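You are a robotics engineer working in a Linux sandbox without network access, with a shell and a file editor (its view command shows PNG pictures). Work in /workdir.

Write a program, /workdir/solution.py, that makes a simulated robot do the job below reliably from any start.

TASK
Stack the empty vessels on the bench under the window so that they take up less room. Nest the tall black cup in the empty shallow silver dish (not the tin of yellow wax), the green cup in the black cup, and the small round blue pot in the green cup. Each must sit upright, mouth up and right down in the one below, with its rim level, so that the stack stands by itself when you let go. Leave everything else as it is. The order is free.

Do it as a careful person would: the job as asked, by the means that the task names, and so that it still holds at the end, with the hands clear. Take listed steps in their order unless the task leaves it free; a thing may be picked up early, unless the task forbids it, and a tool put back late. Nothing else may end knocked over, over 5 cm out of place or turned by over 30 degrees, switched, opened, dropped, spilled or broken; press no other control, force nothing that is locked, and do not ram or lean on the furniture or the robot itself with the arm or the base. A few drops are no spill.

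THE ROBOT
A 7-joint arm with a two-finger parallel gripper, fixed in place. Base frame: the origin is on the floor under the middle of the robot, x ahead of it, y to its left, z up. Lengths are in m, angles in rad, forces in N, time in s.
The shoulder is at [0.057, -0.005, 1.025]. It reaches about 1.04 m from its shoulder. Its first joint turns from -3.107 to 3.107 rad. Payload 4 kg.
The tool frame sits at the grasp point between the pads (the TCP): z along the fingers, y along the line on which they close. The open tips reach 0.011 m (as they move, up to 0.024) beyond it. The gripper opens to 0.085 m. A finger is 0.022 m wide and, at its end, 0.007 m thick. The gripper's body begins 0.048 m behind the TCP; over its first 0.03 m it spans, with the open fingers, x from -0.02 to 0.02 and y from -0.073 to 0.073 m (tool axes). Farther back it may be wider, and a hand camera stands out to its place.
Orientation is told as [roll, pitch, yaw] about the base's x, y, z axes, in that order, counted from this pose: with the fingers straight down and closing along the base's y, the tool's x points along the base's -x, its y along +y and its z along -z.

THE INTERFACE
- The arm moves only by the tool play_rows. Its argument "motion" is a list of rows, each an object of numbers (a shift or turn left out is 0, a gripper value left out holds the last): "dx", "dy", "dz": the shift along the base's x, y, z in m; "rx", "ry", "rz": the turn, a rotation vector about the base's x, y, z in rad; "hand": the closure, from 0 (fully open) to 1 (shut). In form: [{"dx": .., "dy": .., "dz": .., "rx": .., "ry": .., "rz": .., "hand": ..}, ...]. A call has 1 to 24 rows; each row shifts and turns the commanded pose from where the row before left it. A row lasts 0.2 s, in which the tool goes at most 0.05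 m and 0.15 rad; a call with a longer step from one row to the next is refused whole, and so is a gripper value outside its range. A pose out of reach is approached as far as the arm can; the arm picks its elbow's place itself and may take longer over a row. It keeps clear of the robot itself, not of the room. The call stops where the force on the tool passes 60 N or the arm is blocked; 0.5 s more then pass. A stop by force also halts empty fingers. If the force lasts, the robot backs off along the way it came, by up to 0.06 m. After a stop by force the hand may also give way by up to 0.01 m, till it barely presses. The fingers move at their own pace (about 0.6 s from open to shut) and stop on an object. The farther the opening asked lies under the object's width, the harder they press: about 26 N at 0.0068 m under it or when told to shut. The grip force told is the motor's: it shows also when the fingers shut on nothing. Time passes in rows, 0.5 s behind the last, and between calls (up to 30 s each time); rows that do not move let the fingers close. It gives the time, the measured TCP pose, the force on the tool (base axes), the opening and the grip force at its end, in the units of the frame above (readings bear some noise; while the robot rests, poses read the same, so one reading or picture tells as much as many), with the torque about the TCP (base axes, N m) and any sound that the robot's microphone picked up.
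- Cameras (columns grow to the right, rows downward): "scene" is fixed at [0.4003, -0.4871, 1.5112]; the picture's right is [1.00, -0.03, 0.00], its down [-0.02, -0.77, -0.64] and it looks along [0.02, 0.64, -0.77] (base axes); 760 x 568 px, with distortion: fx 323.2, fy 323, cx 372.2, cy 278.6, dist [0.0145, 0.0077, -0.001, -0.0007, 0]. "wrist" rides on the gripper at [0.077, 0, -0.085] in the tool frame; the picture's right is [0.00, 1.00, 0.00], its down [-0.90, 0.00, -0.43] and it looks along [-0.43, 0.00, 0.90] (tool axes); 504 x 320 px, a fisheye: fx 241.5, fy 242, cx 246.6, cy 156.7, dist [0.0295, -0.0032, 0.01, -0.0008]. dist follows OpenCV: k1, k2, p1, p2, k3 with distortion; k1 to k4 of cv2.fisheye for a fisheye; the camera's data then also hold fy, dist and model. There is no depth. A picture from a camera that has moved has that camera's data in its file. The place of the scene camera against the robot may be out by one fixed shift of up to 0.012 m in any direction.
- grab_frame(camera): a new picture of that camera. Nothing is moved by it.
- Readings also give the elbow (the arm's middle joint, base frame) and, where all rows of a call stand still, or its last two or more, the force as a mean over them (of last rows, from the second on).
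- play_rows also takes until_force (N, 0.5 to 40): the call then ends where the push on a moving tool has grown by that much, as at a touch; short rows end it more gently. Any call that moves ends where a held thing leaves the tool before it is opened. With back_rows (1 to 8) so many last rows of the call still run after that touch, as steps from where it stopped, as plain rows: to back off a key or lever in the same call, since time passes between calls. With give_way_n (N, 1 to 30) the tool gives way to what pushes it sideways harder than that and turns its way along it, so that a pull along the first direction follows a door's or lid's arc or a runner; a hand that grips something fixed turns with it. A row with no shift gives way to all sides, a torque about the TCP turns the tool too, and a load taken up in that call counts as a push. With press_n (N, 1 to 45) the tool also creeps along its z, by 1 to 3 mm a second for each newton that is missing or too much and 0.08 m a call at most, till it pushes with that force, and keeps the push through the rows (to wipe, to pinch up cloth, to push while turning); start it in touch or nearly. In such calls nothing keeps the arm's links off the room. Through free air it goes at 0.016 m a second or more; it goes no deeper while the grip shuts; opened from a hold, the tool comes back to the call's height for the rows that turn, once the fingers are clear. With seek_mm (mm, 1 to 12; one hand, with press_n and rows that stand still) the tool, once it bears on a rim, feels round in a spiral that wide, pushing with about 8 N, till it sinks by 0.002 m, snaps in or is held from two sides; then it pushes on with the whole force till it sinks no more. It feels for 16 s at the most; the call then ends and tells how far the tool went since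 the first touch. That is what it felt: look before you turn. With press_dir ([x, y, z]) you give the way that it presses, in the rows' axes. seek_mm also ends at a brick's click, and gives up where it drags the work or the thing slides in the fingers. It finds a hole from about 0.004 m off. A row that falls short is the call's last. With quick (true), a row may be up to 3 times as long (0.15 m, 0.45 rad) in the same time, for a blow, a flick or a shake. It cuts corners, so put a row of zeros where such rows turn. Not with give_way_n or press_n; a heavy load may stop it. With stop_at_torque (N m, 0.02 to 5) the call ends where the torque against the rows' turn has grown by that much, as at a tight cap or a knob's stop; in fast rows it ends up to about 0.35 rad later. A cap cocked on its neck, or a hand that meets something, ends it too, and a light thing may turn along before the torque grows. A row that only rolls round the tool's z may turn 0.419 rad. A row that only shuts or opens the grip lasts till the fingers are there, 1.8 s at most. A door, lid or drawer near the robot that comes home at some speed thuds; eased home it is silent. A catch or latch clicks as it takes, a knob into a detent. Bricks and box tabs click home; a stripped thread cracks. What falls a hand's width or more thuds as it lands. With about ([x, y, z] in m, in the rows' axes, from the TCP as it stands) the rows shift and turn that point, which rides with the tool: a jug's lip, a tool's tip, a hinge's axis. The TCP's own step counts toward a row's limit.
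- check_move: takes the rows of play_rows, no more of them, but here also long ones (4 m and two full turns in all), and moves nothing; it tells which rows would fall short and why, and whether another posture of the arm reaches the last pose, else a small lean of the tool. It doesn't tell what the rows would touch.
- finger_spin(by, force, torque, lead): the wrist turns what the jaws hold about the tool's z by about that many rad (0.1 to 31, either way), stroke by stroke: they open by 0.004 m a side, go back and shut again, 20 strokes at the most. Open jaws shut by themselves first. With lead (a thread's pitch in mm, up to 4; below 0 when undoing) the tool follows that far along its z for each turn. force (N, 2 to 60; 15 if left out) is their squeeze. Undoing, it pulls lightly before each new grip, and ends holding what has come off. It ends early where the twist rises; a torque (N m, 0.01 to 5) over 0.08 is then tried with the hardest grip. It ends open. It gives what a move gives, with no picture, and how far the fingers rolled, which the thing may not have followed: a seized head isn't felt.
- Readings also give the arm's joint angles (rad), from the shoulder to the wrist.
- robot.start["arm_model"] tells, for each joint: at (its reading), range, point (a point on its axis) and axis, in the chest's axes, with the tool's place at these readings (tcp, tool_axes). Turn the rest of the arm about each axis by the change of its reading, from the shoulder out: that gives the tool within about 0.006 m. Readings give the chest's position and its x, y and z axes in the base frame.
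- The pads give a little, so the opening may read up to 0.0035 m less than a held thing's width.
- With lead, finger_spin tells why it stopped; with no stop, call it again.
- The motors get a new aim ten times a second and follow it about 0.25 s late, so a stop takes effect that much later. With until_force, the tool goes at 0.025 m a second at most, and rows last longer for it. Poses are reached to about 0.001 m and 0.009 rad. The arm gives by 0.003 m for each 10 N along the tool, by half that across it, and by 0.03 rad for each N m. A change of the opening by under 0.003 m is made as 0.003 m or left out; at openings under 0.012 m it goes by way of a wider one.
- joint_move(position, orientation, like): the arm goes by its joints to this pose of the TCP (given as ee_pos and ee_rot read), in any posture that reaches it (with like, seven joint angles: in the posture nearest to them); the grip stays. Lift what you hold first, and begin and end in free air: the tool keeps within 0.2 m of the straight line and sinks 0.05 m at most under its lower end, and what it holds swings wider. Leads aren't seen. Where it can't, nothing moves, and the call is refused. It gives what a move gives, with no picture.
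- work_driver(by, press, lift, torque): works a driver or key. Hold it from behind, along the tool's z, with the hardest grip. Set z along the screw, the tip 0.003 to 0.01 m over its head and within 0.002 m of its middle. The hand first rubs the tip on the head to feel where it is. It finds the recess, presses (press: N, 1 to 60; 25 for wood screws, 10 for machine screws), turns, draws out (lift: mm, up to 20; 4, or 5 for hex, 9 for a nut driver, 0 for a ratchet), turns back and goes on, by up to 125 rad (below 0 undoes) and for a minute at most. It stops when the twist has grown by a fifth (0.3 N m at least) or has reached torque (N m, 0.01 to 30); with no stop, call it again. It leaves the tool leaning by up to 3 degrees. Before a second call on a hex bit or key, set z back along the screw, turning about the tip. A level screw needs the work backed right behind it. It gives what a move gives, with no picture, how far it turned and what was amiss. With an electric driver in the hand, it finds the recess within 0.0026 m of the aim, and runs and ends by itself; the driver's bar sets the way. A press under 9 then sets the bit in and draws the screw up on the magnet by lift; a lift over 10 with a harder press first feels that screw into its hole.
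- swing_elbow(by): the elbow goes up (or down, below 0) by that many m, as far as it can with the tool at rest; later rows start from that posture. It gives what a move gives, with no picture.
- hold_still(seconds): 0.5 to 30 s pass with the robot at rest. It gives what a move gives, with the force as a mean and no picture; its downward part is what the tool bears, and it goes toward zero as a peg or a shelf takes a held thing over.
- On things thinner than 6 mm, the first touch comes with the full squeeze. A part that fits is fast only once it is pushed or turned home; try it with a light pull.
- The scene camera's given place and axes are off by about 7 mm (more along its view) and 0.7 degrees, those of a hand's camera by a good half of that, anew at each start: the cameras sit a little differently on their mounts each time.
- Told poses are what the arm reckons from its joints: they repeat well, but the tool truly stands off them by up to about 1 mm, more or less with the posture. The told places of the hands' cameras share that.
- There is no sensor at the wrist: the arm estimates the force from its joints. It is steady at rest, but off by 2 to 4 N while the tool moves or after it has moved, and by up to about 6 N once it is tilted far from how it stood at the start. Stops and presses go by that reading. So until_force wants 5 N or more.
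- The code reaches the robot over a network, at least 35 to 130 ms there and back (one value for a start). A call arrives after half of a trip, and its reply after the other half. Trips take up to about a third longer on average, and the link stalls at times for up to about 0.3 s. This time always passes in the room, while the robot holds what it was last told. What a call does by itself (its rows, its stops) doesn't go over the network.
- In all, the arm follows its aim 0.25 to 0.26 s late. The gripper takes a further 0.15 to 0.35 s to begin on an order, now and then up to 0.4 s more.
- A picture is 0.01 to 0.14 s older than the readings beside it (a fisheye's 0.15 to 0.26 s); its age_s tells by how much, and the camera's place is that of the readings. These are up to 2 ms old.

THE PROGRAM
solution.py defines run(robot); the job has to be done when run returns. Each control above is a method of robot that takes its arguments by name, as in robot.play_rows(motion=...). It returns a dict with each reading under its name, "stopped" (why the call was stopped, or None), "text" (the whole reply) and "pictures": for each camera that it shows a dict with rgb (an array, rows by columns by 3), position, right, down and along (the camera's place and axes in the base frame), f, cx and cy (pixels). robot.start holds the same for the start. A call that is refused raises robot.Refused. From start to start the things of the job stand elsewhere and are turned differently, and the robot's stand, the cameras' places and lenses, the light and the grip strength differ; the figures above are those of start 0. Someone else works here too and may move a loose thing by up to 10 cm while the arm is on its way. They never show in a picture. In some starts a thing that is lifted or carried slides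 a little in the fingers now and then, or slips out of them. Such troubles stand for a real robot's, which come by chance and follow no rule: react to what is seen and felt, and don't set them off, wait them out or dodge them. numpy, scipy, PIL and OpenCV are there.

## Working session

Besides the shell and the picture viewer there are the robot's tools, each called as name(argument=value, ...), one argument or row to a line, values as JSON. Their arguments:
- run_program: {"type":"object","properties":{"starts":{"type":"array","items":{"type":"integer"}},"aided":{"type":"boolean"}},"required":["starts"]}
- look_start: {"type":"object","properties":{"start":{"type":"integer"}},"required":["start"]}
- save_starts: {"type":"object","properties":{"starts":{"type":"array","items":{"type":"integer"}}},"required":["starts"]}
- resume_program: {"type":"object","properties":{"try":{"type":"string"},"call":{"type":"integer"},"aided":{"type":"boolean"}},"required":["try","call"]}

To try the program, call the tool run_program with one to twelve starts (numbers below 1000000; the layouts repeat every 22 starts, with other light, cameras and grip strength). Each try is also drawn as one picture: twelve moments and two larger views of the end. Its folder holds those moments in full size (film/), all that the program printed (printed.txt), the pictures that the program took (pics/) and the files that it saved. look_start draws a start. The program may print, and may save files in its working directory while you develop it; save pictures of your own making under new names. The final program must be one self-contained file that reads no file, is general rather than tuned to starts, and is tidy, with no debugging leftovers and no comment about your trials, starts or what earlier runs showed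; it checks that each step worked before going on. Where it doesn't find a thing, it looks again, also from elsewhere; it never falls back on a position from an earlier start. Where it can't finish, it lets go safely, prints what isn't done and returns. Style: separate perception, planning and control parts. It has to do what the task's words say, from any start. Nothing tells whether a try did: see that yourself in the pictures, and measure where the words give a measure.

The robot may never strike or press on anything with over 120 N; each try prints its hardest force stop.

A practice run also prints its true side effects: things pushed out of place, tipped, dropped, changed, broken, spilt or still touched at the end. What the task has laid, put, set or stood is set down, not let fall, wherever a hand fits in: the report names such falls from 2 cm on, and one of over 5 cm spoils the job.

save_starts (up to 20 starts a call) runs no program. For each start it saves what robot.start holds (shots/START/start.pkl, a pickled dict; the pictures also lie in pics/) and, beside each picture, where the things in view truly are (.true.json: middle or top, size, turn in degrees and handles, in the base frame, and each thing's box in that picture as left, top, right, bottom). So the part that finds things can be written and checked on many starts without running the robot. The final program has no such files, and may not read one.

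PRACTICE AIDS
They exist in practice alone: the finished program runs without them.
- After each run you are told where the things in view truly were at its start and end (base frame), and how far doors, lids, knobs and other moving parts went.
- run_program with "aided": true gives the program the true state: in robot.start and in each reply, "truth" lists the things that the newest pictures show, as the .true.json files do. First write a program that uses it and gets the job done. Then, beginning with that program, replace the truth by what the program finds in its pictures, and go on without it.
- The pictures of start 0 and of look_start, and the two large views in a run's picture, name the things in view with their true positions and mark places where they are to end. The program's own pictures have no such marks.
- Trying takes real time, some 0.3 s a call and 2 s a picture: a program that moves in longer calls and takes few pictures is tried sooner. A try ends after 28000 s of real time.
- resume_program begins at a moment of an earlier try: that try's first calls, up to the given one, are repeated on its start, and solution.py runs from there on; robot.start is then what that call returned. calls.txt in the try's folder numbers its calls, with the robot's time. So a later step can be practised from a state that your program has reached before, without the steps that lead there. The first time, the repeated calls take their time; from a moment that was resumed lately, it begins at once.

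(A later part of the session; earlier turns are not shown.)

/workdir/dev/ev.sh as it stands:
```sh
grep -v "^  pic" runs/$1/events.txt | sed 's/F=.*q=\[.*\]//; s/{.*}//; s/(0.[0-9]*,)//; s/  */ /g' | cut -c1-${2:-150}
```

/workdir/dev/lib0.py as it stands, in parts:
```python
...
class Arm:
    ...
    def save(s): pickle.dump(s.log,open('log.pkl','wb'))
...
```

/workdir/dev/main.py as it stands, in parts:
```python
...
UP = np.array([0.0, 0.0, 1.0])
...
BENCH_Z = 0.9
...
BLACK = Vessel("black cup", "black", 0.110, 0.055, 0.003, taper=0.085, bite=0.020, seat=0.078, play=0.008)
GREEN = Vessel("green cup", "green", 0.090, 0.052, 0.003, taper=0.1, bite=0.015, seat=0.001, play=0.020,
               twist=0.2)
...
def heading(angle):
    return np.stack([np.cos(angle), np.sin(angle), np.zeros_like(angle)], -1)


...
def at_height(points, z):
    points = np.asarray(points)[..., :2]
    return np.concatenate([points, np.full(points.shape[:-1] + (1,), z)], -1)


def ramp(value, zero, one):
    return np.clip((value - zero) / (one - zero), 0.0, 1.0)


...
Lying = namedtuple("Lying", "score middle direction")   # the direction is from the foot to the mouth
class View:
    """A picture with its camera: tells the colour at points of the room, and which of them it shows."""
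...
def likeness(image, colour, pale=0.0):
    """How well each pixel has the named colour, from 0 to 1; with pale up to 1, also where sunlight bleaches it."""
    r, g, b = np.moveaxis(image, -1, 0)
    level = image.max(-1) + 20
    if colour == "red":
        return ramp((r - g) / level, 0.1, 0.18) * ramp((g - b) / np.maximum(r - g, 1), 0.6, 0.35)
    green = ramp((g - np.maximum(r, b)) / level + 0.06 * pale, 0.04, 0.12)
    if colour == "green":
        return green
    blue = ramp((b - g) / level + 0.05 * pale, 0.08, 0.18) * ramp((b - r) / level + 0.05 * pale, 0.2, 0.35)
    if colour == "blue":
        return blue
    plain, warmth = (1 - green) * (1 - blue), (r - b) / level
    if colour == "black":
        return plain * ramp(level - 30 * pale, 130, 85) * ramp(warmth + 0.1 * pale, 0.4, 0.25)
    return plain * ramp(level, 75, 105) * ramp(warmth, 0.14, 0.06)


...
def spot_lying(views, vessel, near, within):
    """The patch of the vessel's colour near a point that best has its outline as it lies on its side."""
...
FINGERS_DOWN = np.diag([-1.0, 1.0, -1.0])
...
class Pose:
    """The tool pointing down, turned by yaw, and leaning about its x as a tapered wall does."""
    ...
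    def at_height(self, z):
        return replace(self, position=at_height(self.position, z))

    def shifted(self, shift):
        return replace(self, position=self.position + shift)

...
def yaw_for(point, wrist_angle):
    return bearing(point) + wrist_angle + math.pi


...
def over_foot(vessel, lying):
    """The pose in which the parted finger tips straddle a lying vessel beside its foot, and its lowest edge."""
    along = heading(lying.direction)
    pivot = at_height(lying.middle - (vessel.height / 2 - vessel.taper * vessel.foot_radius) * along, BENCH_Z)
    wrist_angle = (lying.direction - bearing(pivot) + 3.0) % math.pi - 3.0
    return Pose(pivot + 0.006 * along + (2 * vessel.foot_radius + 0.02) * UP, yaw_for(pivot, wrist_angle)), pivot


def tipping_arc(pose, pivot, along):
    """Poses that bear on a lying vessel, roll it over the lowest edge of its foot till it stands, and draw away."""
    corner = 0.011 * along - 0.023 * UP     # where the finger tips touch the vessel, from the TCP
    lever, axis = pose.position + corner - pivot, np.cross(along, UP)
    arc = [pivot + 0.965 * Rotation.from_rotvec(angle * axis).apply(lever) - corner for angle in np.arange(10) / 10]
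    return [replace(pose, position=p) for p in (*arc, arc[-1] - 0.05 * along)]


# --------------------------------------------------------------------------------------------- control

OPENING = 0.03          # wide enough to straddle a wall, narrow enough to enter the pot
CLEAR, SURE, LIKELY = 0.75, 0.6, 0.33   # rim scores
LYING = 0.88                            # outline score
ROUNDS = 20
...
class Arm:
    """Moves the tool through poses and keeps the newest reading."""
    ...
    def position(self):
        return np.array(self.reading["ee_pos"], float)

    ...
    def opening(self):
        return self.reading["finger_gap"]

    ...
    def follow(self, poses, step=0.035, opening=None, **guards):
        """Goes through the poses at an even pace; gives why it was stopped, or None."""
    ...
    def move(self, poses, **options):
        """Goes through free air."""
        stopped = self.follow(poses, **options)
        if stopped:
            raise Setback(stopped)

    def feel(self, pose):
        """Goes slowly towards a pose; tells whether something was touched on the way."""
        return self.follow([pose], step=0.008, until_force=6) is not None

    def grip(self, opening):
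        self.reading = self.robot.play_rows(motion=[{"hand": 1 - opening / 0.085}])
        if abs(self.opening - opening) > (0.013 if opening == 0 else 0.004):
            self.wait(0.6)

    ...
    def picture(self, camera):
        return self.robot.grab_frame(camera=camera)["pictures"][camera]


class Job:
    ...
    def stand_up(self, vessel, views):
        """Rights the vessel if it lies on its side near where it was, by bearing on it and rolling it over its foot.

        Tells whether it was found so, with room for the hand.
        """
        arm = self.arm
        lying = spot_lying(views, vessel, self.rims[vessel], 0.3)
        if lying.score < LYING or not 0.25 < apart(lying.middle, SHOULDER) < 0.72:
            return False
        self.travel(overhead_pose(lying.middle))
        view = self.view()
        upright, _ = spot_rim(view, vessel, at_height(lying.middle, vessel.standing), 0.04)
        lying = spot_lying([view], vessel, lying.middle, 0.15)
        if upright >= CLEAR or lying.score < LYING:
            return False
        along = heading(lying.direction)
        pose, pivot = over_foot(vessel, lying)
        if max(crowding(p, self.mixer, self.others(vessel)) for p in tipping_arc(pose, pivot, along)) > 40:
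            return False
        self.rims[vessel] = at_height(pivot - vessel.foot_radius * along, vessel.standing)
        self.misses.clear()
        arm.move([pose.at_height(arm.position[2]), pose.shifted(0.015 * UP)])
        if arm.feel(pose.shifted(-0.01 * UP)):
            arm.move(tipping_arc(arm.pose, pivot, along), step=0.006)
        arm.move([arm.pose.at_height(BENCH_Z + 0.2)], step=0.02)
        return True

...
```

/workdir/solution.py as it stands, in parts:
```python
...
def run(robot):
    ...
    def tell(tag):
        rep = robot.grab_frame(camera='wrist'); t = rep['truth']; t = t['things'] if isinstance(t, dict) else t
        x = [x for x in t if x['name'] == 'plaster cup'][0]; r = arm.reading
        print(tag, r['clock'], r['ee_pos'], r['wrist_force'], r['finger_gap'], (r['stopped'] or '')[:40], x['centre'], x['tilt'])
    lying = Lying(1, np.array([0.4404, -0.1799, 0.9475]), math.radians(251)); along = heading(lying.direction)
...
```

resume_program(
  try="021_start49",
  call=75,
  aided=true,
)

```text
start 49: the program ran to its end; ended at 142 s after 17 calls; force stops 0; side effects: trowel tub tipped; picture: runs/022_start49/film.png
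truly, at the start (base frame, m): mixing cup middle [0.406, 0.197, 0.955], turned -31.0 degrees; hard oil dish middle [0.611, 0.111, 0.918], turned -6.0 degrees; plaster cup middle [0.475, -0.105, 0.945], turned 24.0 degrees; back box middle [0.438, -0.387, 0.923], turned -19.0 degrees; mixer paddle middle [0.63, 0.3, 1.172], turned to 0.0 degrees (shut 0.0, open 360.0); filler mixer head middle [0.659, 0.3, 1.394], slid to 0.0 (shut 0.0, open 0.17); filler mixer speed dial middle [0.72, 0.222, 0.98], turned to 0.0 degrees (shut 0.0, open 150.0)
truly, at the end (base frame, m): mixing cup middle [0.406, 0.197, 0.955], turned -31.0 degrees; hard oil dish middle [0.611, 0.111, 0.918], turned -6.0 degrees; plaster cup middle [0.441, -0.185, 0.946], turned -10.0 degrees; back box middle [0.438, -0.387, 0.923], turned -19.0 degrees; oil brush middle [0.64, -0.14, 0.908], turned -86.0 degrees; filler mixer speed dial middle [0.72, 0.222, 0.98], turned to 0.0 degrees (shut 0.0, open 150.0); mixer paddle middle [0.63, 0.3, 1.172], turned to 0.0 degrees (shut 0.0, open 360.0); open wax tin middle [0.8, -0.106, 0.914], turned -90.0 degrees; wax sponge middle [0.64, -0.36, 0.916]
truly, parts that move: mixer paddle turns from 0 (shut) to 360 (open) degrees: 0 at the start, 0 to 0 on the way, 0 at the end; filler mixer head slides from 0 (shut) to 170 (open) mm: 0 at the start, 0 to 0 on the way, 0 at the end; filler mixer speed dial turns from 0 (shut) to 150 (open) degrees: 0 at the start, 0 to 0 on the way, 0 at the end; glass cleaner spray trigger turns from 0 (shut) to 20 (open) degrees: -0 at the start, -0 to -0 on the way, -0 at the end
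touch 130.9 [0.4519, -0.1475, 1.0077] [0.4, 0.4, 1.6] 0.0301 stopped in row 4: the force on the tool  [0.442, -0.184, 0.946] 84
0 132.1 [0.4546, -0.1391, 1.006] [0.2, 0.1, 1.0] 0.0301  [0.441, -0.185, 0.946] 84
2 133.4 [0.4603, -0.123, 1.006] [-0.4, -0.6, 1.1] 0.0301  [0.441, -0.185, 0.946] 84
4 134.7 [0.4645, -0.1078, 1.0029] [-0.5, 0.0, 0.2] 0.0301  [0.441, -0.185, 0.946] 84
6 136.0 [0.4713, -0.0935, 0.9958] [-1.0, 0.1, 0.8] 0.0301  [0.441, -0.185, 0.946] 84
8 137.3 [0.4744, -0.0808, 0.9874] [0.5, -0.2, 1.1] 0.0301  [0.441, -0.185, 0.946] 84
10 139.9 [0.4914, -0.033, 0.9861] [0.3, 0.7, 1.5] 0.0301  [0.441, -0.185, 0.946] 84
end 141.4 [0.4917, -0.0331, 1.1008] [-0.5, 0.8, -0.3] 0.0301  [0.441, -0.185, 0.946] 84
```

```bash
cd /workdir && cat > dev/exp5.py <<'EOF'

def run(robot):
    arm = Arm(robot)
    def tell(tag):
        rep = robot.grab_frame(camera='wrist'); t = rep['truth']; t = t['things'] if isinstance(t, dict) else t
        x = [x for x in t if x['name'] == 'plaster cup'][0]; r = arm.reading
        print(tag, r['clock'], r['ee_pos'], r['wrist_force'], r['finger_gap'], (r['stopped'] or '')[:40], x['centre'], x['tilt'])
    lying = Lying(1, np.array([0.4404, -0.1799, 0.9475]), math.radians(251)); along = heading(lying.direction)
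    pose, pivot = over_foot(GREEN, lying)
    arm.move([pose.shifted(0.015 * UP)]); arm.feel(pose.shifted(-0.01 * UP)); tell('touch')
    arm.reading = robot.play_rows(motion=[{}] * 4, press_n=7); tell('press')
    corner = 0.011 * along - 0.023 * UP
    lever, axis = arm.position + corner - pivot, np.cross(along, UP)
    arc = [replace(pose, position=pivot + Rotation.from_rotvec(a * axis).apply(lever) - corner) for a in np.arange(1, 11) / 10]
    for k in (0, 2, 4, 6, 8):
        arm.follow(arc[k:k + 2], step=0.004, press_n=7); tell(k)
    arm.move([arm.pose.shifted(-0.05 * along)], step=0.006); tell('away')
    arm.move([arm.pose.at_height(1.1)]); tell('end')
EOF
cat dev/main.py dev/exp5.py > solution.py
```

```text
(no output)
```

resume_program(
  try="021_start49",
  call=75,
  aided=true,
)

```text
start 49: the program ran to its end; ended at 145 s after 19 calls; force stops 0; side effects: trowel tub tipped; picture: runs/023_start49/film.png
truly, at the start (base frame, m): mixing cup middle [0.406, 0.197, 0.955], turned -31.0 degrees; hard oil dish middle [0.611, 0.111, 0.918], turned -6.0 degrees; plaster cup middle [0.475, -0.105, 0.945], turned 24.0 degrees; back box middle [0.438, -0.387, 0.923], turned -19.0 degrees; mixer paddle middle [0.63, 0.3, 1.172], turned to 0.0 degrees (shut 0.0, open 360.0); filler mixer head middle [0.659, 0.3, 1.394], slid to 0.0 (shut 0.0, open 0.17); filler mixer speed dial middle [0.72, 0.222, 0.98], turned to 0.0 degrees (shut 0.0, open 150.0)
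truly, at the end (base frame, m): mixing cup middle [0.406, 0.197, 0.955], turned -31.0 degrees; hard oil dish middle [0.611, 0.111, 0.918], turned -6.0 degrees; plaster cup middle [0.424, -0.179, 0.947], turned 4.0 degrees; back box middle [0.438, -0.387, 0.923], turned -19.0 degrees; oil brush middle [0.64, -0.14, 0.908], turned -86.0 degrees; filler mixer speed dial middle [0.72, 0.222, 0.98], turned to 0.0 degrees (shut 0.0, open 150.0); mixer paddle middle [0.63, 0.3, 1.172], turned to 0.0 degrees (shut 0.0, open 360.0); open wax tin middle [0.8, -0.106, 0.914], turned -90.0 degrees; wax sponge middle [0.64, -0.36, 0.916]
truly, parts that move: mixer paddle turns from 0 (shut) to 360 (open) degrees: 0 at the start, 0 to 0 on the way, 0 at the end; filler mixer head slides from 0 (shut) to 170 (open) mm: 0 at the start, 0 to 0 on the way, 0 at the end; filler mixer speed dial turns from 0 (shut) to 150 (open) degrees: 0 at the start, 0 to 0 on the way, 0 at the end; glass cleaner spray trigger turns from 0 (shut) to 20 (open) degrees: -0 at the start, -0 to -0 on the way, -0 at the end
touch 130.9 [0.452, -0.1473, 1.0076] [0.4, 0.7, 1.3] 0.0301 stopped in row 4: the force on the tool  [0.442, -0.184, 0.946] 84
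press 132.5 [0.4521, -0.1467, 1.007] [0.9, 0.4, 5.9] 0.0301  [0.442, -0.184, 0.946] 84
0 134.2 [0.4577, -0.1315, 1.0064] [-0.9, -0.5, 4.6] 0.0301  [0.444, -0.177, 0.952] 75
2 135.9 [0.4632, -0.114, 1.0033] [-0.7, 1.1, 4.5] 0.0301  [0.448, -0.166, 0.957] 63
4 137.6 [0.4674, -0.0992, 0.9954] [-0.5, 0.3, 1.3] 0.0301  [0.424, -0.179, 0.947] 84
6 139.3 [0.4738, -0.0855, 0.9864] [0.2, -0.2, 1.4] 0.0301  [0.424, -0.179, 0.947] 84
8 140.9 [0.4769, -0.0732, 0.979] [0.2, 0.0, 2.6] 0.0301  [0.424, -0.179, 0.947] 84
away 143.4 [0.4934, -0.0247, 0.9789] [-0.7, -0.2, 1.7] 0.0301  [0.424, -0.179, 0.947] 84
end 144.9 [0.4927, -0.0247, 1.1007] [-0.3, 1.9, -0.7] 0.0301  [0.424, -0.179, 0.947] 84
```

```bash
cd /workdir && cat > dev/exp5.py <<'EOF'

def run(robot):
    arm = Arm(robot); pics = []
    def tell(tag):
        rep = robot.grab_frame(camera='wrist'); t = rep['truth']; t = t['things'] if isinstance(t, dict) else t
        x = [x for x in t if x['name'] == 'plaster cup'][0]; r = arm.reading; pics.append(rep['pictures']['wrist']['rgb'])
        print(tag, r['clock'], r['ee_pos'], r['wrist_force'], r['finger_gap'], (r['stopped'] or '')[:40], x['centre'], x['tilt'], x['yaw'])
    lying = Lying(1, np.array([0.4404, -0.1799, 0.9475]), math.radians(251)); along = heading(lying.direction)
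    pose, pivot = over_foot(GREEN, lying)
    arm.grip(0.05)
    arm.move([pose.shifted(0.015 * UP)]); arm.feel(pose.shifted(-0.02 * UP)); tell('touch')
    arm.reading = robot.play_rows(motion=[{}] * 4, press_n=10); tell('press')
    corner = 0.011 * along - 0.021 * UP
    lever, axis = arm.position + corner - pivot, np.cross(along, UP)
    arc = [replace(pose, position=pivot + Rotation.from_rotvec(a * axis).apply(lever) - corner) for a in np.arange(1, 11) / 10]
    for k in range(10):
        arm.follow(arc[k:k + 1], step=0.003, press_n=10); tell(k)
    arm.move([arm.pose.shifted(-0.05 * along)], step=0.006); tell('away')
    arm.move([arm.pose.at_height(1.1)]); tell('end')
    from PIL import Image
    P = [np.asarray(p, np.uint8) for p in pics[1:13]]
    Image.fromarray(np.vstack([np.hstack(P[i:i + 4]) for i in (0, 4, 8)])).save('arc.png')
EOF
cat dev/main.py dev/exp5.py > solution.py
```

```text
(no output)
```

resume_program(
  try="021_start49",
  call=75,
  aided=true,
)

```text
start 49: the program ran to its end; ended at 152 s after 30 calls; force stops 0; side effects: none; picture: runs/024_start49/film.png
truly, at the start (base frame, m): mixing cup middle [0.406, 0.197, 0.955], turned -31.0 degrees; hard oil dish middle [0.611, 0.111, 0.918], turned -6.0 degrees; plaster cup middle [0.475, -0.105, 0.945], turned 24.0 degrees; back box middle [0.438, -0.387, 0.923], turned -19.0 degrees; mixer paddle middle [0.63, 0.3, 1.172], turned to 0.0 degrees (shut 0.0, open 360.0); filler mixer head middle [0.659, 0.3, 1.394], slid to 0.0 (shut 0.0, open 0.17); filler mixer speed dial middle [0.72, 0.222, 0.98], turned to 0.0 degrees (shut 0.0, open 150.0)
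truly, at the end (base frame, m): mixing cup middle [0.406, 0.197, 0.955], turned -31.0 degrees; hard oil dish middle [0.611, 0.111, 0.918], turned -6.0 degrees; plaster cup middle [0.464, -0.114, 0.945], turned 33.0 degrees; back box middle [0.438, -0.387, 0.923], turned -19.0 degrees; oil brush middle [0.64, -0.14, 0.908], turned -86.0 degrees; filler mixer speed dial middle [0.72, 0.222, 0.98], turned to 0.0 degrees (shut 0.0, open 150.0); mixer paddle middle [0.63, 0.3, 1.172], turned to 0.0 degrees (shut 0.0, open 360.0); open wax tin middle [0.8, -0.106, 0.914], turned -90.0 degrees; wax sponge middle [0.64, -0.36, 0.916]
truly, parts that move: mixer paddle turns from 0 (shut) to 360 (open) degrees: 0 at the start, 0 to 0 on the way, 0 at the end; filler mixer head slides from 0 (shut) to 170 (open) mm: 0 at the start, 0 to 0 on the way, 0 at the end; filler mixer speed dial turns from 0 (shut) to 150 (open) degrees: 0 at the start, 0 to 0 on the way, 0 at the end; glass cleaner spray trigger turns from 0 (shut) to 20 (open) degrees: -0 at the start, -0 to -0 on the way, -0 at the end
touch 132.6 [0.452, -0.1476, 1.0006] [0.6, 0.4, 2.1] 0.05 stopped in row 5: the force on the tool  [0.442, -0.184, 0.946] 84 -11.0
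press 134.1 [0.4531, -0.1478, 0.9995] [0.8, -0.9, 8.4] 0.0508  [0.444, -0.185, 0.946] 84 -11.0
0 135.4 [0.4562, -0.1408, 1.0003] [2.0, -1.3, 11.0] 0.0508  [0.446, -0.181, 0.949] 79 -4.0
1 136.8 [0.4579, -0.1316, 1.001] [2.5, -1.3, 10.6] 0.0508  [0.447, -0.176, 0.953] 73 5.0
2 138.1 [0.4608, -0.124, 1.0001] [1.4, -0.5, 8.4] 0.0504  [0.45, -0.171, 0.956] 68 12.0
3 139.4 [0.4636, -0.1178, 0.9986] [1.9, 0.3, 7.5] 0.0504  [0.452, -0.167, 0.958] 63 16.0
4 140.8 [0.4655, -0.1102, 0.9963] [2.3, 0.9, 7.5] 0.0504  [0.454, -0.162, 0.96] 57 21.0
5 142.1 [0.4689, -0.1034, 0.9926] [1.2, 1.5, 6.5] 0.0504  [0.456, -0.157, 0.961] 52 24.0
6 143.5 [0.4696, -0.0961, 0.989] [0.7, 0.8, 4.9] 0.05  [0.457, -0.151, 0.962] 46 27.0
7 144.9 [0.4735, -0.0901, 0.9834] [0.0, 1.0, 3.1] 0.05  [0.461, -0.145, 0.962] 40 29.0
8 146.2 [0.4746, -0.084, 0.9776] [0.2, 0.1, 1.6] 0.05  [0.457, -0.131, 0.958] 24 30.0
9 147.5 [0.4778, -0.0775, 0.9714] [0.4, 0.4, 2.4] 0.05  [0.461, -0.124, 0.953] 12 32.0
away 150.0 [0.4939, -0.03, 0.9712] [-0.5, -0.7, 1.3] 0.05  [0.464, -0.114, 0.945] 0 33.0
end 151.6 [0.4939, -0.03, 1.1007] [-0.1, 1.8, 0.0] 0.05  [0.464, -0.114, 0.945] 0 33.0
```

```bash
cd /workdir && python - <<'EOF'
import re
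s = open('dev/main.py').read()
old = s[s.index('def tipping_arc('):s.index('# --------------------------------------------------------------------------------------------- control')]
new = '''def tipping_arc(pose, pivot, along):
    """Poses that roll a lying vessel, on which the finger tips bear, over the lowest edge of its foot."""
    corner = 0.011 * along - 0.021 * UP     # where they touch it, from the TCP
    lever, axis = pose.position + corner - pivot, np.cross(along, UP)
    return [replace(pose, position=pivot + Rotation.from_rotvec(angle * axis).apply(lever) - corner)
            for angle in np.linspace(0.1, 1.0, 10)]


'''
s = s.replace(old, new)
s = s.replace("Pose(pivot + 0.006 * along + (2 * vessel.foot_radius + 0.02) * UP, yaw_for(pivot, wrist_angle)), pivot",
              "Pose(pivot + 0.006 * along + (2 * vessel.foot_radius + 0.014) * UP, yaw_for(pivot, wrist_angle)), pivot")
old = s[s.index("        arm.move([pose.at_height(arm.position[2]), pose.shifted(0.015 * UP)])"):s.index("        arm.move([arm.pose.at_height(BENCH_Z + 0.2)], step=0.02)\n        return True")]
new = '''        arm.move([pose.at_height(arm.position[2]), pose.shifted(0.02 * UP)], opening=STRADDLE)
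        if arm.feel(pose.shifted(-0.012 * UP)):
            arm.bear(10)
            arm.move(tipping_arc(arm.pose, pivot, along), step=0.003, press_n=10)
            arm.move([arm.pose.shifted(-0.05 * along)], step=0.006)
'''
s = s.replace(old, new)
s = s.replace('''    def grip(self, opening):''', '''    def bear(self, force):
        """Presses along the fingers on what they touch."""
        self.reading = self.robot.play_rows(motion=[{}] * 4, press_n=force)

    def grip(self, opening):''')
s = s.replace('''OPENING = 0.03          # wide enough to straddle a wall, narrow enough to enter the pot
''', '''OPENING = 0.03          # wide enough to straddle a wall, narrow enough to enter the pot
STRADDLE = 0.05         # the opening at which the finger tips keep a lying cup from rolling aside
''')
open('dev/main.py', 'w').write(s)
EOF
(cat dev/main.py dev/wrap.py dev/exp4.py; echo "TRIALS=[(GREEN,1.4,1),(GREEN,2.0,1),(BLACK,1.6,1)]") > solution.py
```

```text
(no output)
```

run_program(
  starts=[49],
  aided=true,
)

```text
start 49: the program ran to its end; ended at 342 s after 226 calls; force stops 0; side effects: beaker tipped; picture: runs/025_start49/film.png
truly, at the start (base frame, m): mixing cup middle [0.406, 0.197, 0.955], turned -31.0 degrees; hard oil dish middle [0.611, 0.111, 0.918], turned -6.0 degrees; plaster cup middle [0.475, -0.105, 0.945], turned 24.0 degrees; back box middle [0.438, -0.387, 0.923], turned -19.0 degrees; mixer paddle middle [0.63, 0.3, 1.172], turned to 0.0 degrees (shut 0.0, open 360.0); filler mixer head middle [0.659, 0.3, 1.394], slid to 0.0 (shut 0.0, open 0.17); filler mixer speed dial middle [0.72, 0.222, 0.98], turned to 0.0 degrees (shut 0.0, open 150.0)
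truly, at the end (base frame, m): mixing cup middle [0.456, 0.109, 0.95], turned 37.0 degrees; hard oil dish middle [0.611, 0.111, 0.918], turned -6.0 degrees; plaster cup middle [0.49, -0.109, 0.945], turned 4.0 degrees; back box middle [0.437, -0.389, 0.923], turned -19.0 degrees
truly, parts that move: mixer paddle turns from 0 (shut) to 360 (open) degrees: 0 at the start, 0 to 0 on the way, 0 at the end; filler mixer head slides from 0 (shut) to 170 (open) mm: 0 at the start, 0 to 0 on the way, 0 at the end; filler mixer speed dial turns from 0 (shut) to 150 (open) degrees: 0 at the start, 0 to 0 on the way, 0 at the end; glass cleaner spray trigger turns from 0 (shut) to 20 (open) degrees: -0 at the start, -0 to -0 on the way, -0 at the end
laid 247 green [0.446, -0.181, 0.947] 84 -15.0
after green [0.476, -0.114, 0.945] 0 16.0
laid 280 green [0.49, -0.109, 0.945] 0 4.0
after green [0.49, -0.109, 0.945] 0 4.0
laid 302 black [0.456, 0.109, 0.95] 85 37.0
trouble can't make out the black cup
after black [0.456, 0.109, 0.95] 85 37.0
t 341.4 pics 95
```

```bash
cd /workdir && sh dev/ev.sh 025_start49 130 | grep -n -A6 "^stand_up" | head -70; python - <<'EOF'
import pickle, numpy as np
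from PIL import Image
L = pickle.load(open('/workdir/runs/025_start49/log.pkl','rb'))
for i,p in enumerate(L):
    if 'stand_up' in p['tag']: print(i, p['tag'])
EOF
```

```text
52:stand_up ['green'] truth silver[0.611 0.111 0.936]/0 black[0.406 0.197 1.01 ]/0 green[ 0.446 -0.181 0.992]/84 blue[ 0.437 -0.389 0
53- lying 0.97 [ 0.4454 -0.1797 0.9475] 249
54- play_rows t=126.2 p=[0.4706, -0.1229, 1.1005] r=[0.001, -0.003, 1.152] gap=0.0301 gf=0.0 
55- spot_rim green [ 0.4434 -0.1757 0.99 ] 0.48 err=[-2.6 5.3 -2. ] tilt=84
56- lying 0.98 [ 0.4458 -0.177 0.9475] 248
57- play_rows t=128.6 p=[0.4582, -0.1454, 1.02] r=[-0.005, 0.004, 1.187] gap=0.05 gf=0.1 
58- play_rows t=130.5 p=[0.4601, -0.1458, 0.9996] r=[-0.002, -0.002, 1.196] gap=0.05 gf=0.5 stopped in row 5: the force on the tool c
--
119:stand_up ['black'] truth silver[0.611 0.111 0.936]/0 black[0.456 0.109 1.005]/85 green[ 0.49 -0.109 0.99 ]/0 blue[ 0.437 -0.389 0.
120- lying 0.80 [0.1808 0.3746 0.9503] 261
121- -> blue[ 0.436 -0.382 0.945] green[ 0.494 -0.107 0.99 ] silver[0.6 0.11 0.936] black[0.432 0.086 1.01 ]
122- play_rows t=247.8 p=[0.4598, 0.043, 1.1204] r=[0.084, 0.002, 0.586] gap=0.0301 gf=0.1 
123- spot_rim black [0.439 0.091 1.01 ] 0.44 err=[-17. -18. 5.] tilt=85
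124-survey [] truth silver[0.611 0.111 0.936]/0 black[0.456 0.109 1.005]/85 green[ 0.49 -0.109 0.99 ]/0 blue[ 0.437 -0.389 0.946]/0
125- play_rows t=251.2 p=[0.2489, -0.247, 1.1207] r=[0.002, -0.002, -0.66] gap=0.0301 gf=0.1 
--
136:stand_up ['black'] truth silver[0.611 0.111 0.936]/0 black[0.456 0.109 1.005]/85 green[ 0.49 -0.109 0.99 ]/0 blue[ 0.437 -0.389 0.
137- lying 0.84 [0.2509 0.316 0.9503] 267
138- -> blue[ 0.436 -0.382 0.945] green[ 0.494 -0.107 0.99 ] silver[0.6 0.11 0.936] black[ 0.286 -0.11 1.01 ]
139- play_rows t=278.5 p=[0.3163, -0.1051, 1.1205] r=[0.078, -0.002, 0.274] gap=0.0301 gf=0.1 
140- play_rows t=279.8 p=[0.2818, -0.162, 1.1196] r=[0.087, -0.003, -0.084] gap=0.0301 gf=0.1 
141- spot_rim black [ 0.157 -0.125 1.01 ] 0.30 err=[-299. -234. 5.] tilt=85
142-survey [] truth silver[0.611 0.111 0.936]/0 black[0.456 0.109 1.005]/85 green[ 0.49 -0.109 0.99 ]/0 blue[ 0.437 -0.389 0.946]/0
--
154:stand_up ['black'] truth silver[0.611 0.111 0.936]/0 black[0.456 0.109 1.005]/85 green[ 0.49 -0.109 0.99 ]/0 blue[ 0.437 -0.389 0.
155- lying 0.66 [0.1048 0.1603 0.9503] 158
156- -> blue[ 0.436 -0.382 0.945] green[ 0.494 -0.107 0.99 ] silver[0.6 0.11 0.936] black[0.288 0.052 1.01 ]
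157- play_rows t=308.1 p=[0.3171, 0.0081, 1.1201] r=[0.082, -0.007, 0.58] gap=0.0301 gf=0.1 
158- spot_rim black [ 0.197 -0.033 1.01 ] 0.36 err=[-259. -142. 5.] tilt=85
159- play_rows t=309.7 p=[0.2035, -0.0851, 1.12] r=[0.087, -0.002, 0.141] gap=0.0301 gf=0.1 
160- spot_rim black [ 0.23 -0.128 1.01 ] 0.38 err=[-226. -237. 5.] tilt=85
--
178:stand_up ['black'] truth silver[0.611 0.111 0.936]/0 black[0.456 0.109 1.005]/85 green[ 0.49 -0.109 0.99 ]/0 blue[ 0.437 -0.389 0.
179- lying 0.81 [0.2636 0.0503 0.9503] 192
180- -> blue[ 0.436 -0.382 0.945] green[ 0.494 -0.107 0.99 ] silver[0.6 0.11 0.936] black[0.284 0.052 1.01 ]
181-recover [] truth silver[0.611 0.111 0.936]/0 black[0.456 0.109 1.005]/85 green[ 0.49 -0.109 0.99 ]/0 blue[ 0.437 -0.389 0.946]/0
182- play_rows t=340.6 p=[0.1256, 0.2966, 1.2195] r=[-0.005, -0.003, 2.921] gap=0.0301 gf=0.0 
183- play_rows t=341.4 p=[0.1256, 0.2966, 1.2195] r=[-0.005, -0.003, 2.921] gap=0.0301 gf=0.0 
30 stand_up survey
```

```bash
cd /workdir && python - <<'EOF'
import pickle, numpy as np, sys
sys.path.insert(0,'dev')
from main import *
from PIL import Image
L = pickle.load(open('/workdir/runs/025_start49/log.pkl','rb'))
for i,p in enumerate(L[36:56]): print(i+36, p['tag'], p['cam'], p['p'])
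idx=[i for i,p in enumerate(L) if i>36 and p['tag'].startswith('sweep')][:6]
rows=[]
for i in idx:
    rgb=np.asarray(L[i]['pic']['rgb'],np.uint8)
    im=cv2.GaussianBlur(rgb.astype(np.float32),(0,0),0.7)
    m=(likeness(im,'black')>0.4).astype(np.uint8)*255
    rows.append(np.vstack([rgb,np.dstack([m]*3)]))
Image.fromarray(np.hstack(rows[:4])).save('pics/lyingblack.png')
EOF
```

```text
36 tell _run wrist [ 0.5443 -0.1821  1.0082]
37 glance inspect wrist [ 0.4889 -0.2103  1.0989]
38 glance inspect wrist [ 0.5    -0.1571  1.1004]
39 tell _run scene [ 0.5    -0.1571  1.1004]
40 tell _run wrist [ 0.5    -0.1571  1.1004]
41 glance inspect wrist [0.403  0.1412 1.1206]
42 tell _run scene [0.549  0.0678 0.9874]
43 tell _run wrist [0.549  0.0678 0.9874]
44 glance inspect wrist [0.4636 0.1166 1.1201]
45 survey inspect scene [0.4636 0.1166 1.1201]
46 sweep survey wrist [0.2885 0.2013 1.2202]
47 sweep survey wrist [0.2668 0.2226 1.2196]
48 sweep survey wrist [ 0.2499 -0.2474  1.2198]
49 sweep survey wrist [ 0.3201 -0.1688  1.2198]
50 sweep survey wrist [ 0.3598 -0.0711  1.2207]
51 sweep survey wrist [0.3653 0.0341 1.2195]
52 sweep survey wrist [0.3318 0.1365 1.2205]
53 sweep survey wrist [0.2694 0.2197 1.22  ]
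54 sweep survey wrist [0.1819 0.2788 1.2198]
55 sweep survey wrist [0.0797 0.3037 1.2201]
```

View /workdir/pics/lyingblack.png

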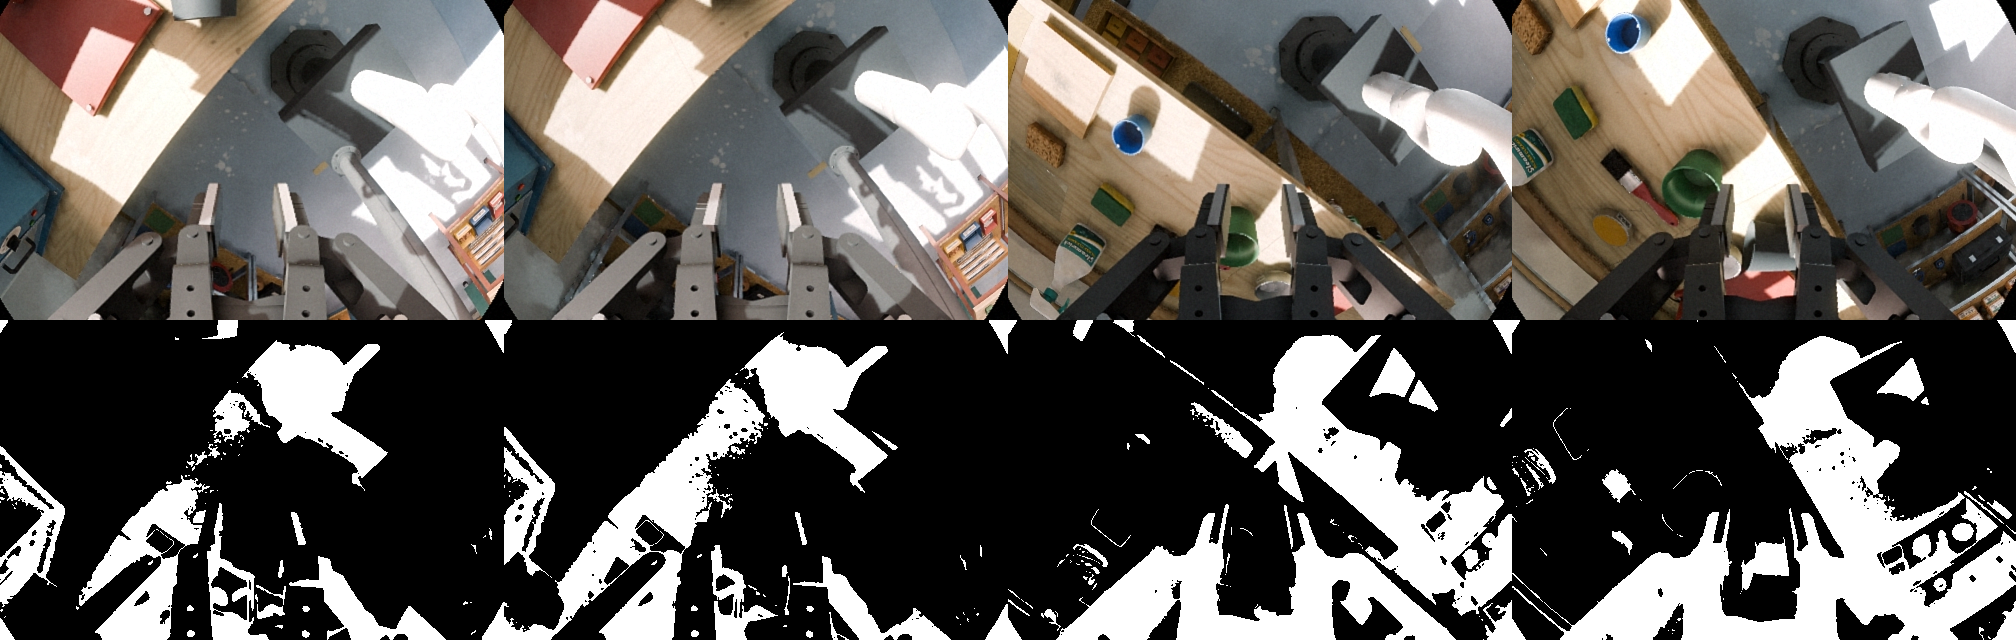

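```bash
cd /workdir && python - <<'EOF'
import pickle, numpy as np, sys
sys.path.insert(0,'dev')
from main import *
from PIL import Image
L = pickle.load(open('/workdir/runs/025_start49/log.pkl','rb'))
rows=[]
for i in (44,50,51,52):
    rgb=np.asarray(L[i]['pic']['rgb'],np.uint8)
    im=cv2.GaussianBlur(rgb.astype(np.float32),(0,0),0.7)
    m=(likeness(im,'black',1.0)>0.4).astype(np.uint8)*255
    rows.append(np.vstack([rgb,np.dstack([m]*3)]))
Image.fromarray(np.hstack(rows[:4])).save('pics/lyingblack.png')
EOF
```

```text
(no output)
```

View /workdir/pics/lyingblack.png

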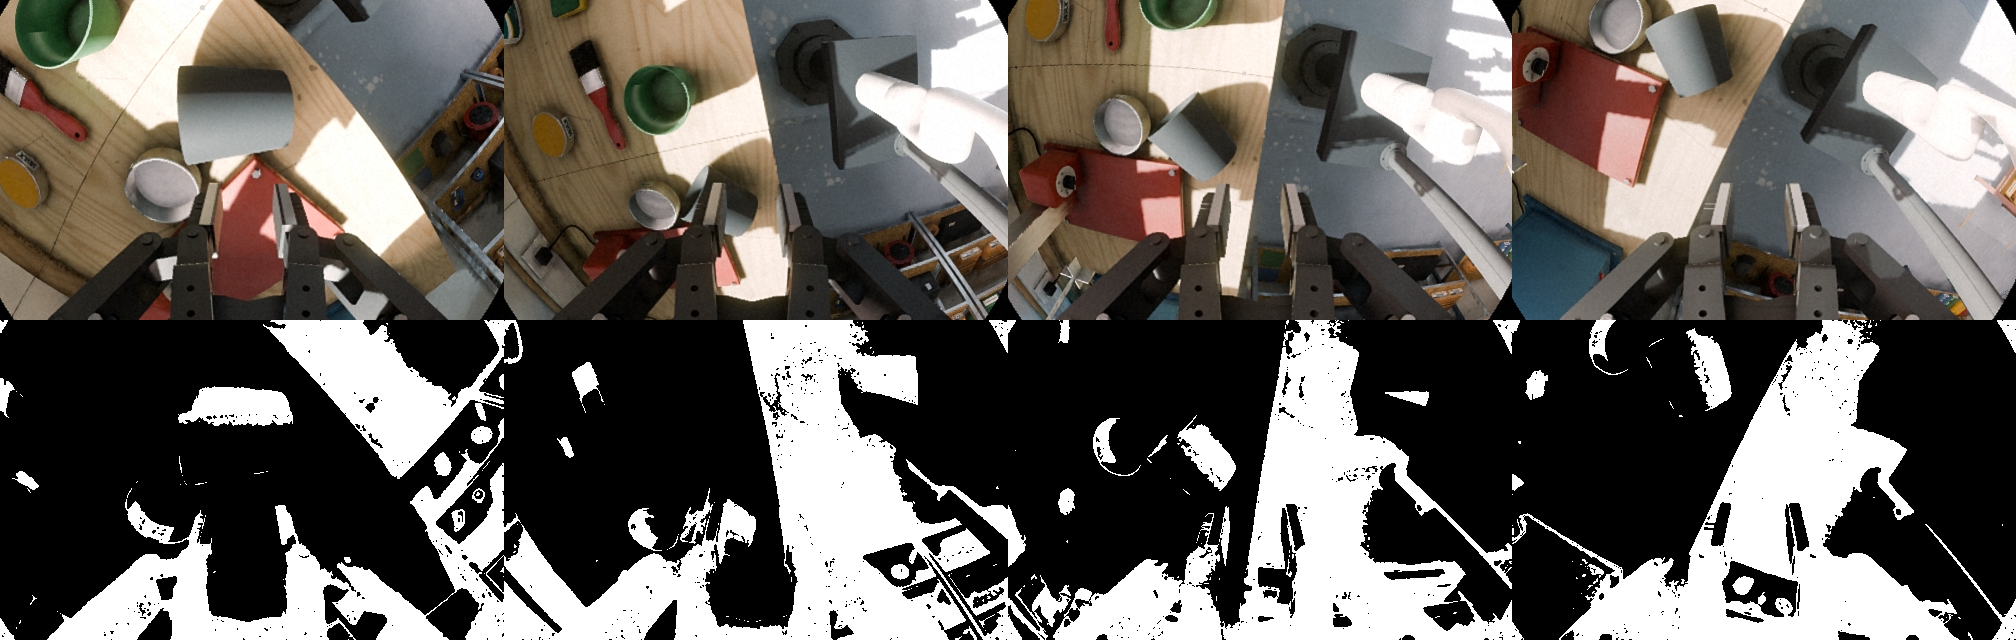

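```bash
cd /workdir && sed -i 's/ramp(level - 30 \* pale, 130, 85) \* ramp(warmth + 0.1 \* pale, 0.4, 0.25)/ramp(level - 120 * pale, 130, 85) * ramp(warmth + 0.16 * pale, 0.4, 0.25)/' dev/main.py && cat > dev/t11.py <<'EOF'
import pickle, numpy as np, sys
sys.path.insert(0,'dev')
from main import *
from PIL import Image
L = pickle.load(open('/workdir/runs/025_start49/log.pkl','rb'))
rows=[]
for i in (44,50,51,52):
    p=L[i]
    rgb=np.asarray(p['pic']['rgb'],np.uint8)
    im=cv2.GaussianBlur(rgb.astype(np.float32),(0,0),0.7)
    m=(likeness(im,'black',1.0)>0.4).astype(np.uint8)*255
    rows.append(np.vstack([rgb,np.dstack([m]*3)]))
    v=View(p['pic'],(p['p'],Rotation.from_euler('xyz',p['rot']).as_matrix()@FINGERS_DOWN,p['gap']))
    r=spot_lying([v],BLACK,np.array([0.43,0.12,1.0]),0.3)
    print(i,r.score,r.middle,r.direction and math.degrees(r.direction)%360)
Image.fromarray(np.hstack(rows[:4])).save('pics/lyingblack.png')
EOF
python dev/t11.py
```

```text
44 0.8028655536328049 [0.45584049 0.11220791 0.950325  ] 309.4391806467689
50 0.0 None None
51 0.7674368008314385 [0.45590097 0.10688393 0.950325  ] 322.43031691861245
52 0.8700090345283802 [0.45040525 0.1136877  0.950325  ] 311.0301877557313
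```

View /workdir/pics/lyingblack.png

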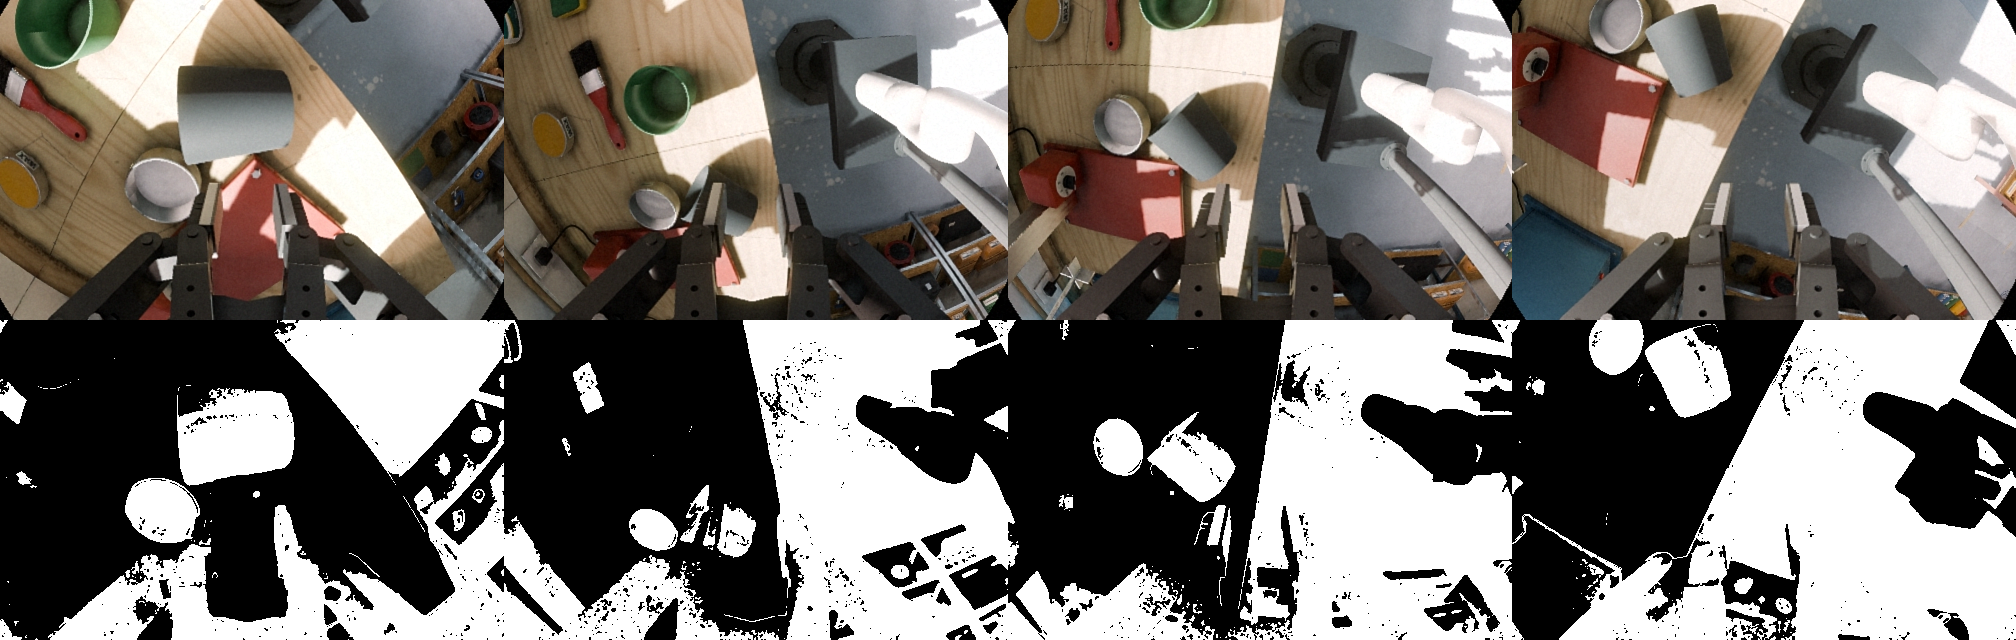

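```bash
cd /workdir && python - <<'EOF'
s = open('dev/main.py').read()
old = s[s.index('    if colour == "black":'):s.index('    return plain * ramp(level, 75, 105)')]
new = '''    if colour == "black":
        dark = ramp(level, 130, 85) * ramp(warmth, 0.4, 0.25)
        return plain * np.maximum(dark, pale * ramp(level, 250, 200) * ramp(warmth, 0.26, 0.12))
'''
open('dev/main.py', 'w').write(s.replace(old, new))
EOF
python dev/t11.py
```

```text
44 0.9225147897415408 [0.45509275 0.11048733 0.950325  ] 312.35327154095535
50 0.0 None None
51 0.9326324739452083 [0.45431719 0.10475377 0.950325  ] 315.6642020404151
52 0.9433279253151307 [0.45049774 0.11183025 0.950325  ] 315.388510805499
```

```bash
cd /workdir && (cat dev/main.py dev/wrap.py dev/exp4.py; echo "TRIALS=[(BLUE,2.0,1),(BLACK,1.6,1)]") > solution.py
```

```text
(no output)
```

run_program(
  starts=[49],
  aided=true,
)

```text
start 49: the program ran to its end; ended at 211 s after 153 calls; force stops 0; side effects: none; picture: runs/026_start49/film.png
truly, at the start (base frame, m): mixing cup middle [0.406, 0.197, 0.955], turned -31.0 degrees; hard oil dish middle [0.611, 0.111, 0.918], turned -6.0 degrees; plaster cup middle [0.475, -0.105, 0.945], turned 24.0 degrees; back box middle [0.438, -0.387, 0.923], turned -19.0 degrees; mixer paddle middle [0.63, 0.3, 1.172], turned to 0.0 degrees (shut 0.0, open 360.0); filler mixer head middle [0.659, 0.3, 1.394], slid to 0.0 (shut 0.0, open 0.17); filler mixer speed dial middle [0.72, 0.222, 0.98], turned to 0.0 degrees (shut 0.0, open 150.0)
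truly, at the end (base frame, m): mixing cup middle [0.406, 0.197, 0.955], turned -31.0 degrees; hard oil dish middle [0.611, 0.111, 0.918], turned -6.0 degrees; plaster cup middle [0.475, -0.105, 0.945], turned 24.0 degrees; back box middle [0.445, -0.401, 0.923], turned -33.0 degrees
truly, parts that move: mixer paddle turns from 0 (shut) to 360 (open) degrees: 0 at the start, 0 to 0 on the way, 0 at the end; filler mixer head slides from 0 (shut) to 170 (open) mm: 0 at the start, 0 to 0 on the way, 0 at the end; filler mixer speed dial turns from 0 (shut) to 150 (open) degrees: 0 at the start, 0 to 0 on the way, 0 at the end; glass cleaner spray trigger turns from 0 (shut) to 20 (open) degrees: -0 at the start, -0 to -0 on the way, -0 at the end
laid 249 blue [0.445, -0.401, 0.923] 0 -33.0
after blue [0.445, -0.401, 0.923] 0 -33.0
trouble can't make out the black cup
after black [0.406, 0.197, 0.955] 0 -31.0
t 210.9 pics 69
```

```bash
cd /workdir && sh dev/ev.sh 026_start49 140 | grep -v "play_rows\|hold_still" | tail -45
```

```text
survey [] truth silver[0.611 0.111 0.936]/0 black[0.406 0.197 1.01 ]/0 green[ 0.475 -0.105 0.99 ]/0 blue[ 0.438 -0.387 0.946]/0
 -> blue[ 0.436 -0.382 0.945] green[ 0.47 -0.104 0.99 ] silver[0.602 0.108 0.936] black[0.402 0.194 1.01 ]
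inspect ['blue'] truth silver[0.611 0.111 0.936]/0 black[0.406 0.197 1.01 ]/0 green[ 0.475 -0.105 0.99 ]/0 blue[ 0.438 -0.387 0.946]/0
 spot_rim blue [ 0.437 -0.387 0.945] 0.88 err=[-1. 0. -0.5] tilt=0
 fit_rim blue [ 0.4379 -0.3874 0.9406] 0.00 () err=[-0.1 -0.4 -4.9] tilt=0
inspect ['blue'] truth silver[0.611 0.111 0.936]/0 black[0.406 0.197 1.01 ]/0 green[ 0.475 -0.105 0.99 ]/0 blue[ 0.445 -0.401 0.946]/0
 spot_rim blue [ 0.4453 -0.4033 0.945 ] 0.89 err=[ 0.3 -2.3 -0.5] tilt=0
 fit_rim blue [ 0.4449 -0.4034 0.9418] 0.00 () err=[-0.1 -2.4 -3.7] tilt=0
 spot_rim blue [ 0.4459 -0.4024 0.945 ] 0.87 err=[ 0.9 -1.4 -0.5] tilt=0
 fit_rim blue [ 0.4457 -0.4023 0.9402] 0.00 () err=[ 0.7 -1.3 -5.3] tilt=0
inspect ['black'] truth silver[0.611 0.111 0.936]/0 black[0.406 0.197 1.01 ]/0 green[ 0.475 -0.105 0.99 ]/0 blue[ 0.445 -0.401 0.946]/0
 spot_rim black [0.403 0.195 1.01 ] 0.58 err=[-3. -2. 0.] tilt=0
survey [] truth silver[0.611 0.111 0.936]/0 black[0.406 0.197 1.01 ]/0 green[ 0.475 -0.105 0.99 ]/0 blue[ 0.445 -0.401 0.946]/0
stand_up ['black'] truth silver[0.611 0.111 0.936]/0 black[0.406 0.197 1.01 ]/0 green[ 0.475 -0.105 0.99 ]/0 blue[ 0.445 -0.401 0.946]/0
 lying 0.76 [0.2904 0.3898 0.9503] 98
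 -> blue[ 0.446 -0.402 0.945] green[ 0.47 -0.104 0.99 ] silver[0.602 0.108 0.936] black[ 0.264 -0.114 1.01 ]
 spot_rim black [ 0.135 -0.127 1.01 ] 0.23 err=[-271. -324. 0.] tilt=0
survey [] truth silver[0.611 0.111 0.936]/0 black[0.406 0.197 1.01 ]/0 green[ 0.475 -0.105 0.99 ]/0 blue[ 0.445 -0.401 0.946]/0
stand_up ['black'] truth silver[0.611 0.111 0.936]/0 black[0.406 0.197 1.01 ]/0 green[ 0.475 -0.105 0.99 ]/0 blue[ 0.445 -0.401 0.946]/0
 lying 0.55 [0.1468 0.1333 0.9503] 356
 -> blue[ 0.446 -0.402 0.945] green[ 0.47 -0.104 0.99 ] silver[0.602 0.108 0.936] black[-0.04 0.266 1.01 ]
 spot_rim black [0.065 0.285 1.01 ] 0.25 err=[-341. 88. 0.] tilt=0
survey [] truth silver[0.611 0.111 0.936]/0 black[0.406 0.197 1.01 ]/0 green[ 0.475 -0.105 0.99 ]/0 blue[ 0.445 -0.401 0.946]/0
stand_up ['black'] truth silver[0.611 0.111 0.936]/0 black[0.406 0.197 1.01 ]/0 green[ 0.475 -0.105 0.99 ]/0 blue[ 0.445 -0.401 0.946]/0
 lying 0.81 [-0.1299 0.3602 0.9503] 208
 -> blue[ 0.446 -0.402 0.945] green[ 0.47 -0.104 0.99 ] silver[0.602 0.108 0.936] black[0.118 0.232 1.01 ]
 spot_rim black [0.121 0.133 1.01 ] 0.25 err=[-285. -64. 0.] tilt=0
survey [] truth silver[0.611 0.111 0.936]/0 black[0.406 0.197 1.01 ]/0 green[ 0.475 -0.105 0.99 ]/0 blue[ 0.445 -0.401 0.946]/0
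stand_up ['black'] truth silver[0.611 0.111 0.936]/0 black[0.406 0.197 1.01 ]/0 green[ 0.475 -0.105 0.99 ]/0 blue[ 0.445 -0.401 0.946]/0
 lying 0.86 [0.1016 0.3181 0.9503] 332
 -> blue[ 0.446 -0.402 0.945] green[ 0.47 -0.104 0.99 ] silver[0.602 0.108 0.936] black[ 0.288 -0.034 1.01 ]
recover [] truth silver[0.611 0.111 0.936]/0 black[0.406 0.197 1.01 ]/0 green[ 0.475 -0.105 0.99 ]/0 blue[ 0.445 -0.401 0.946]/0
```

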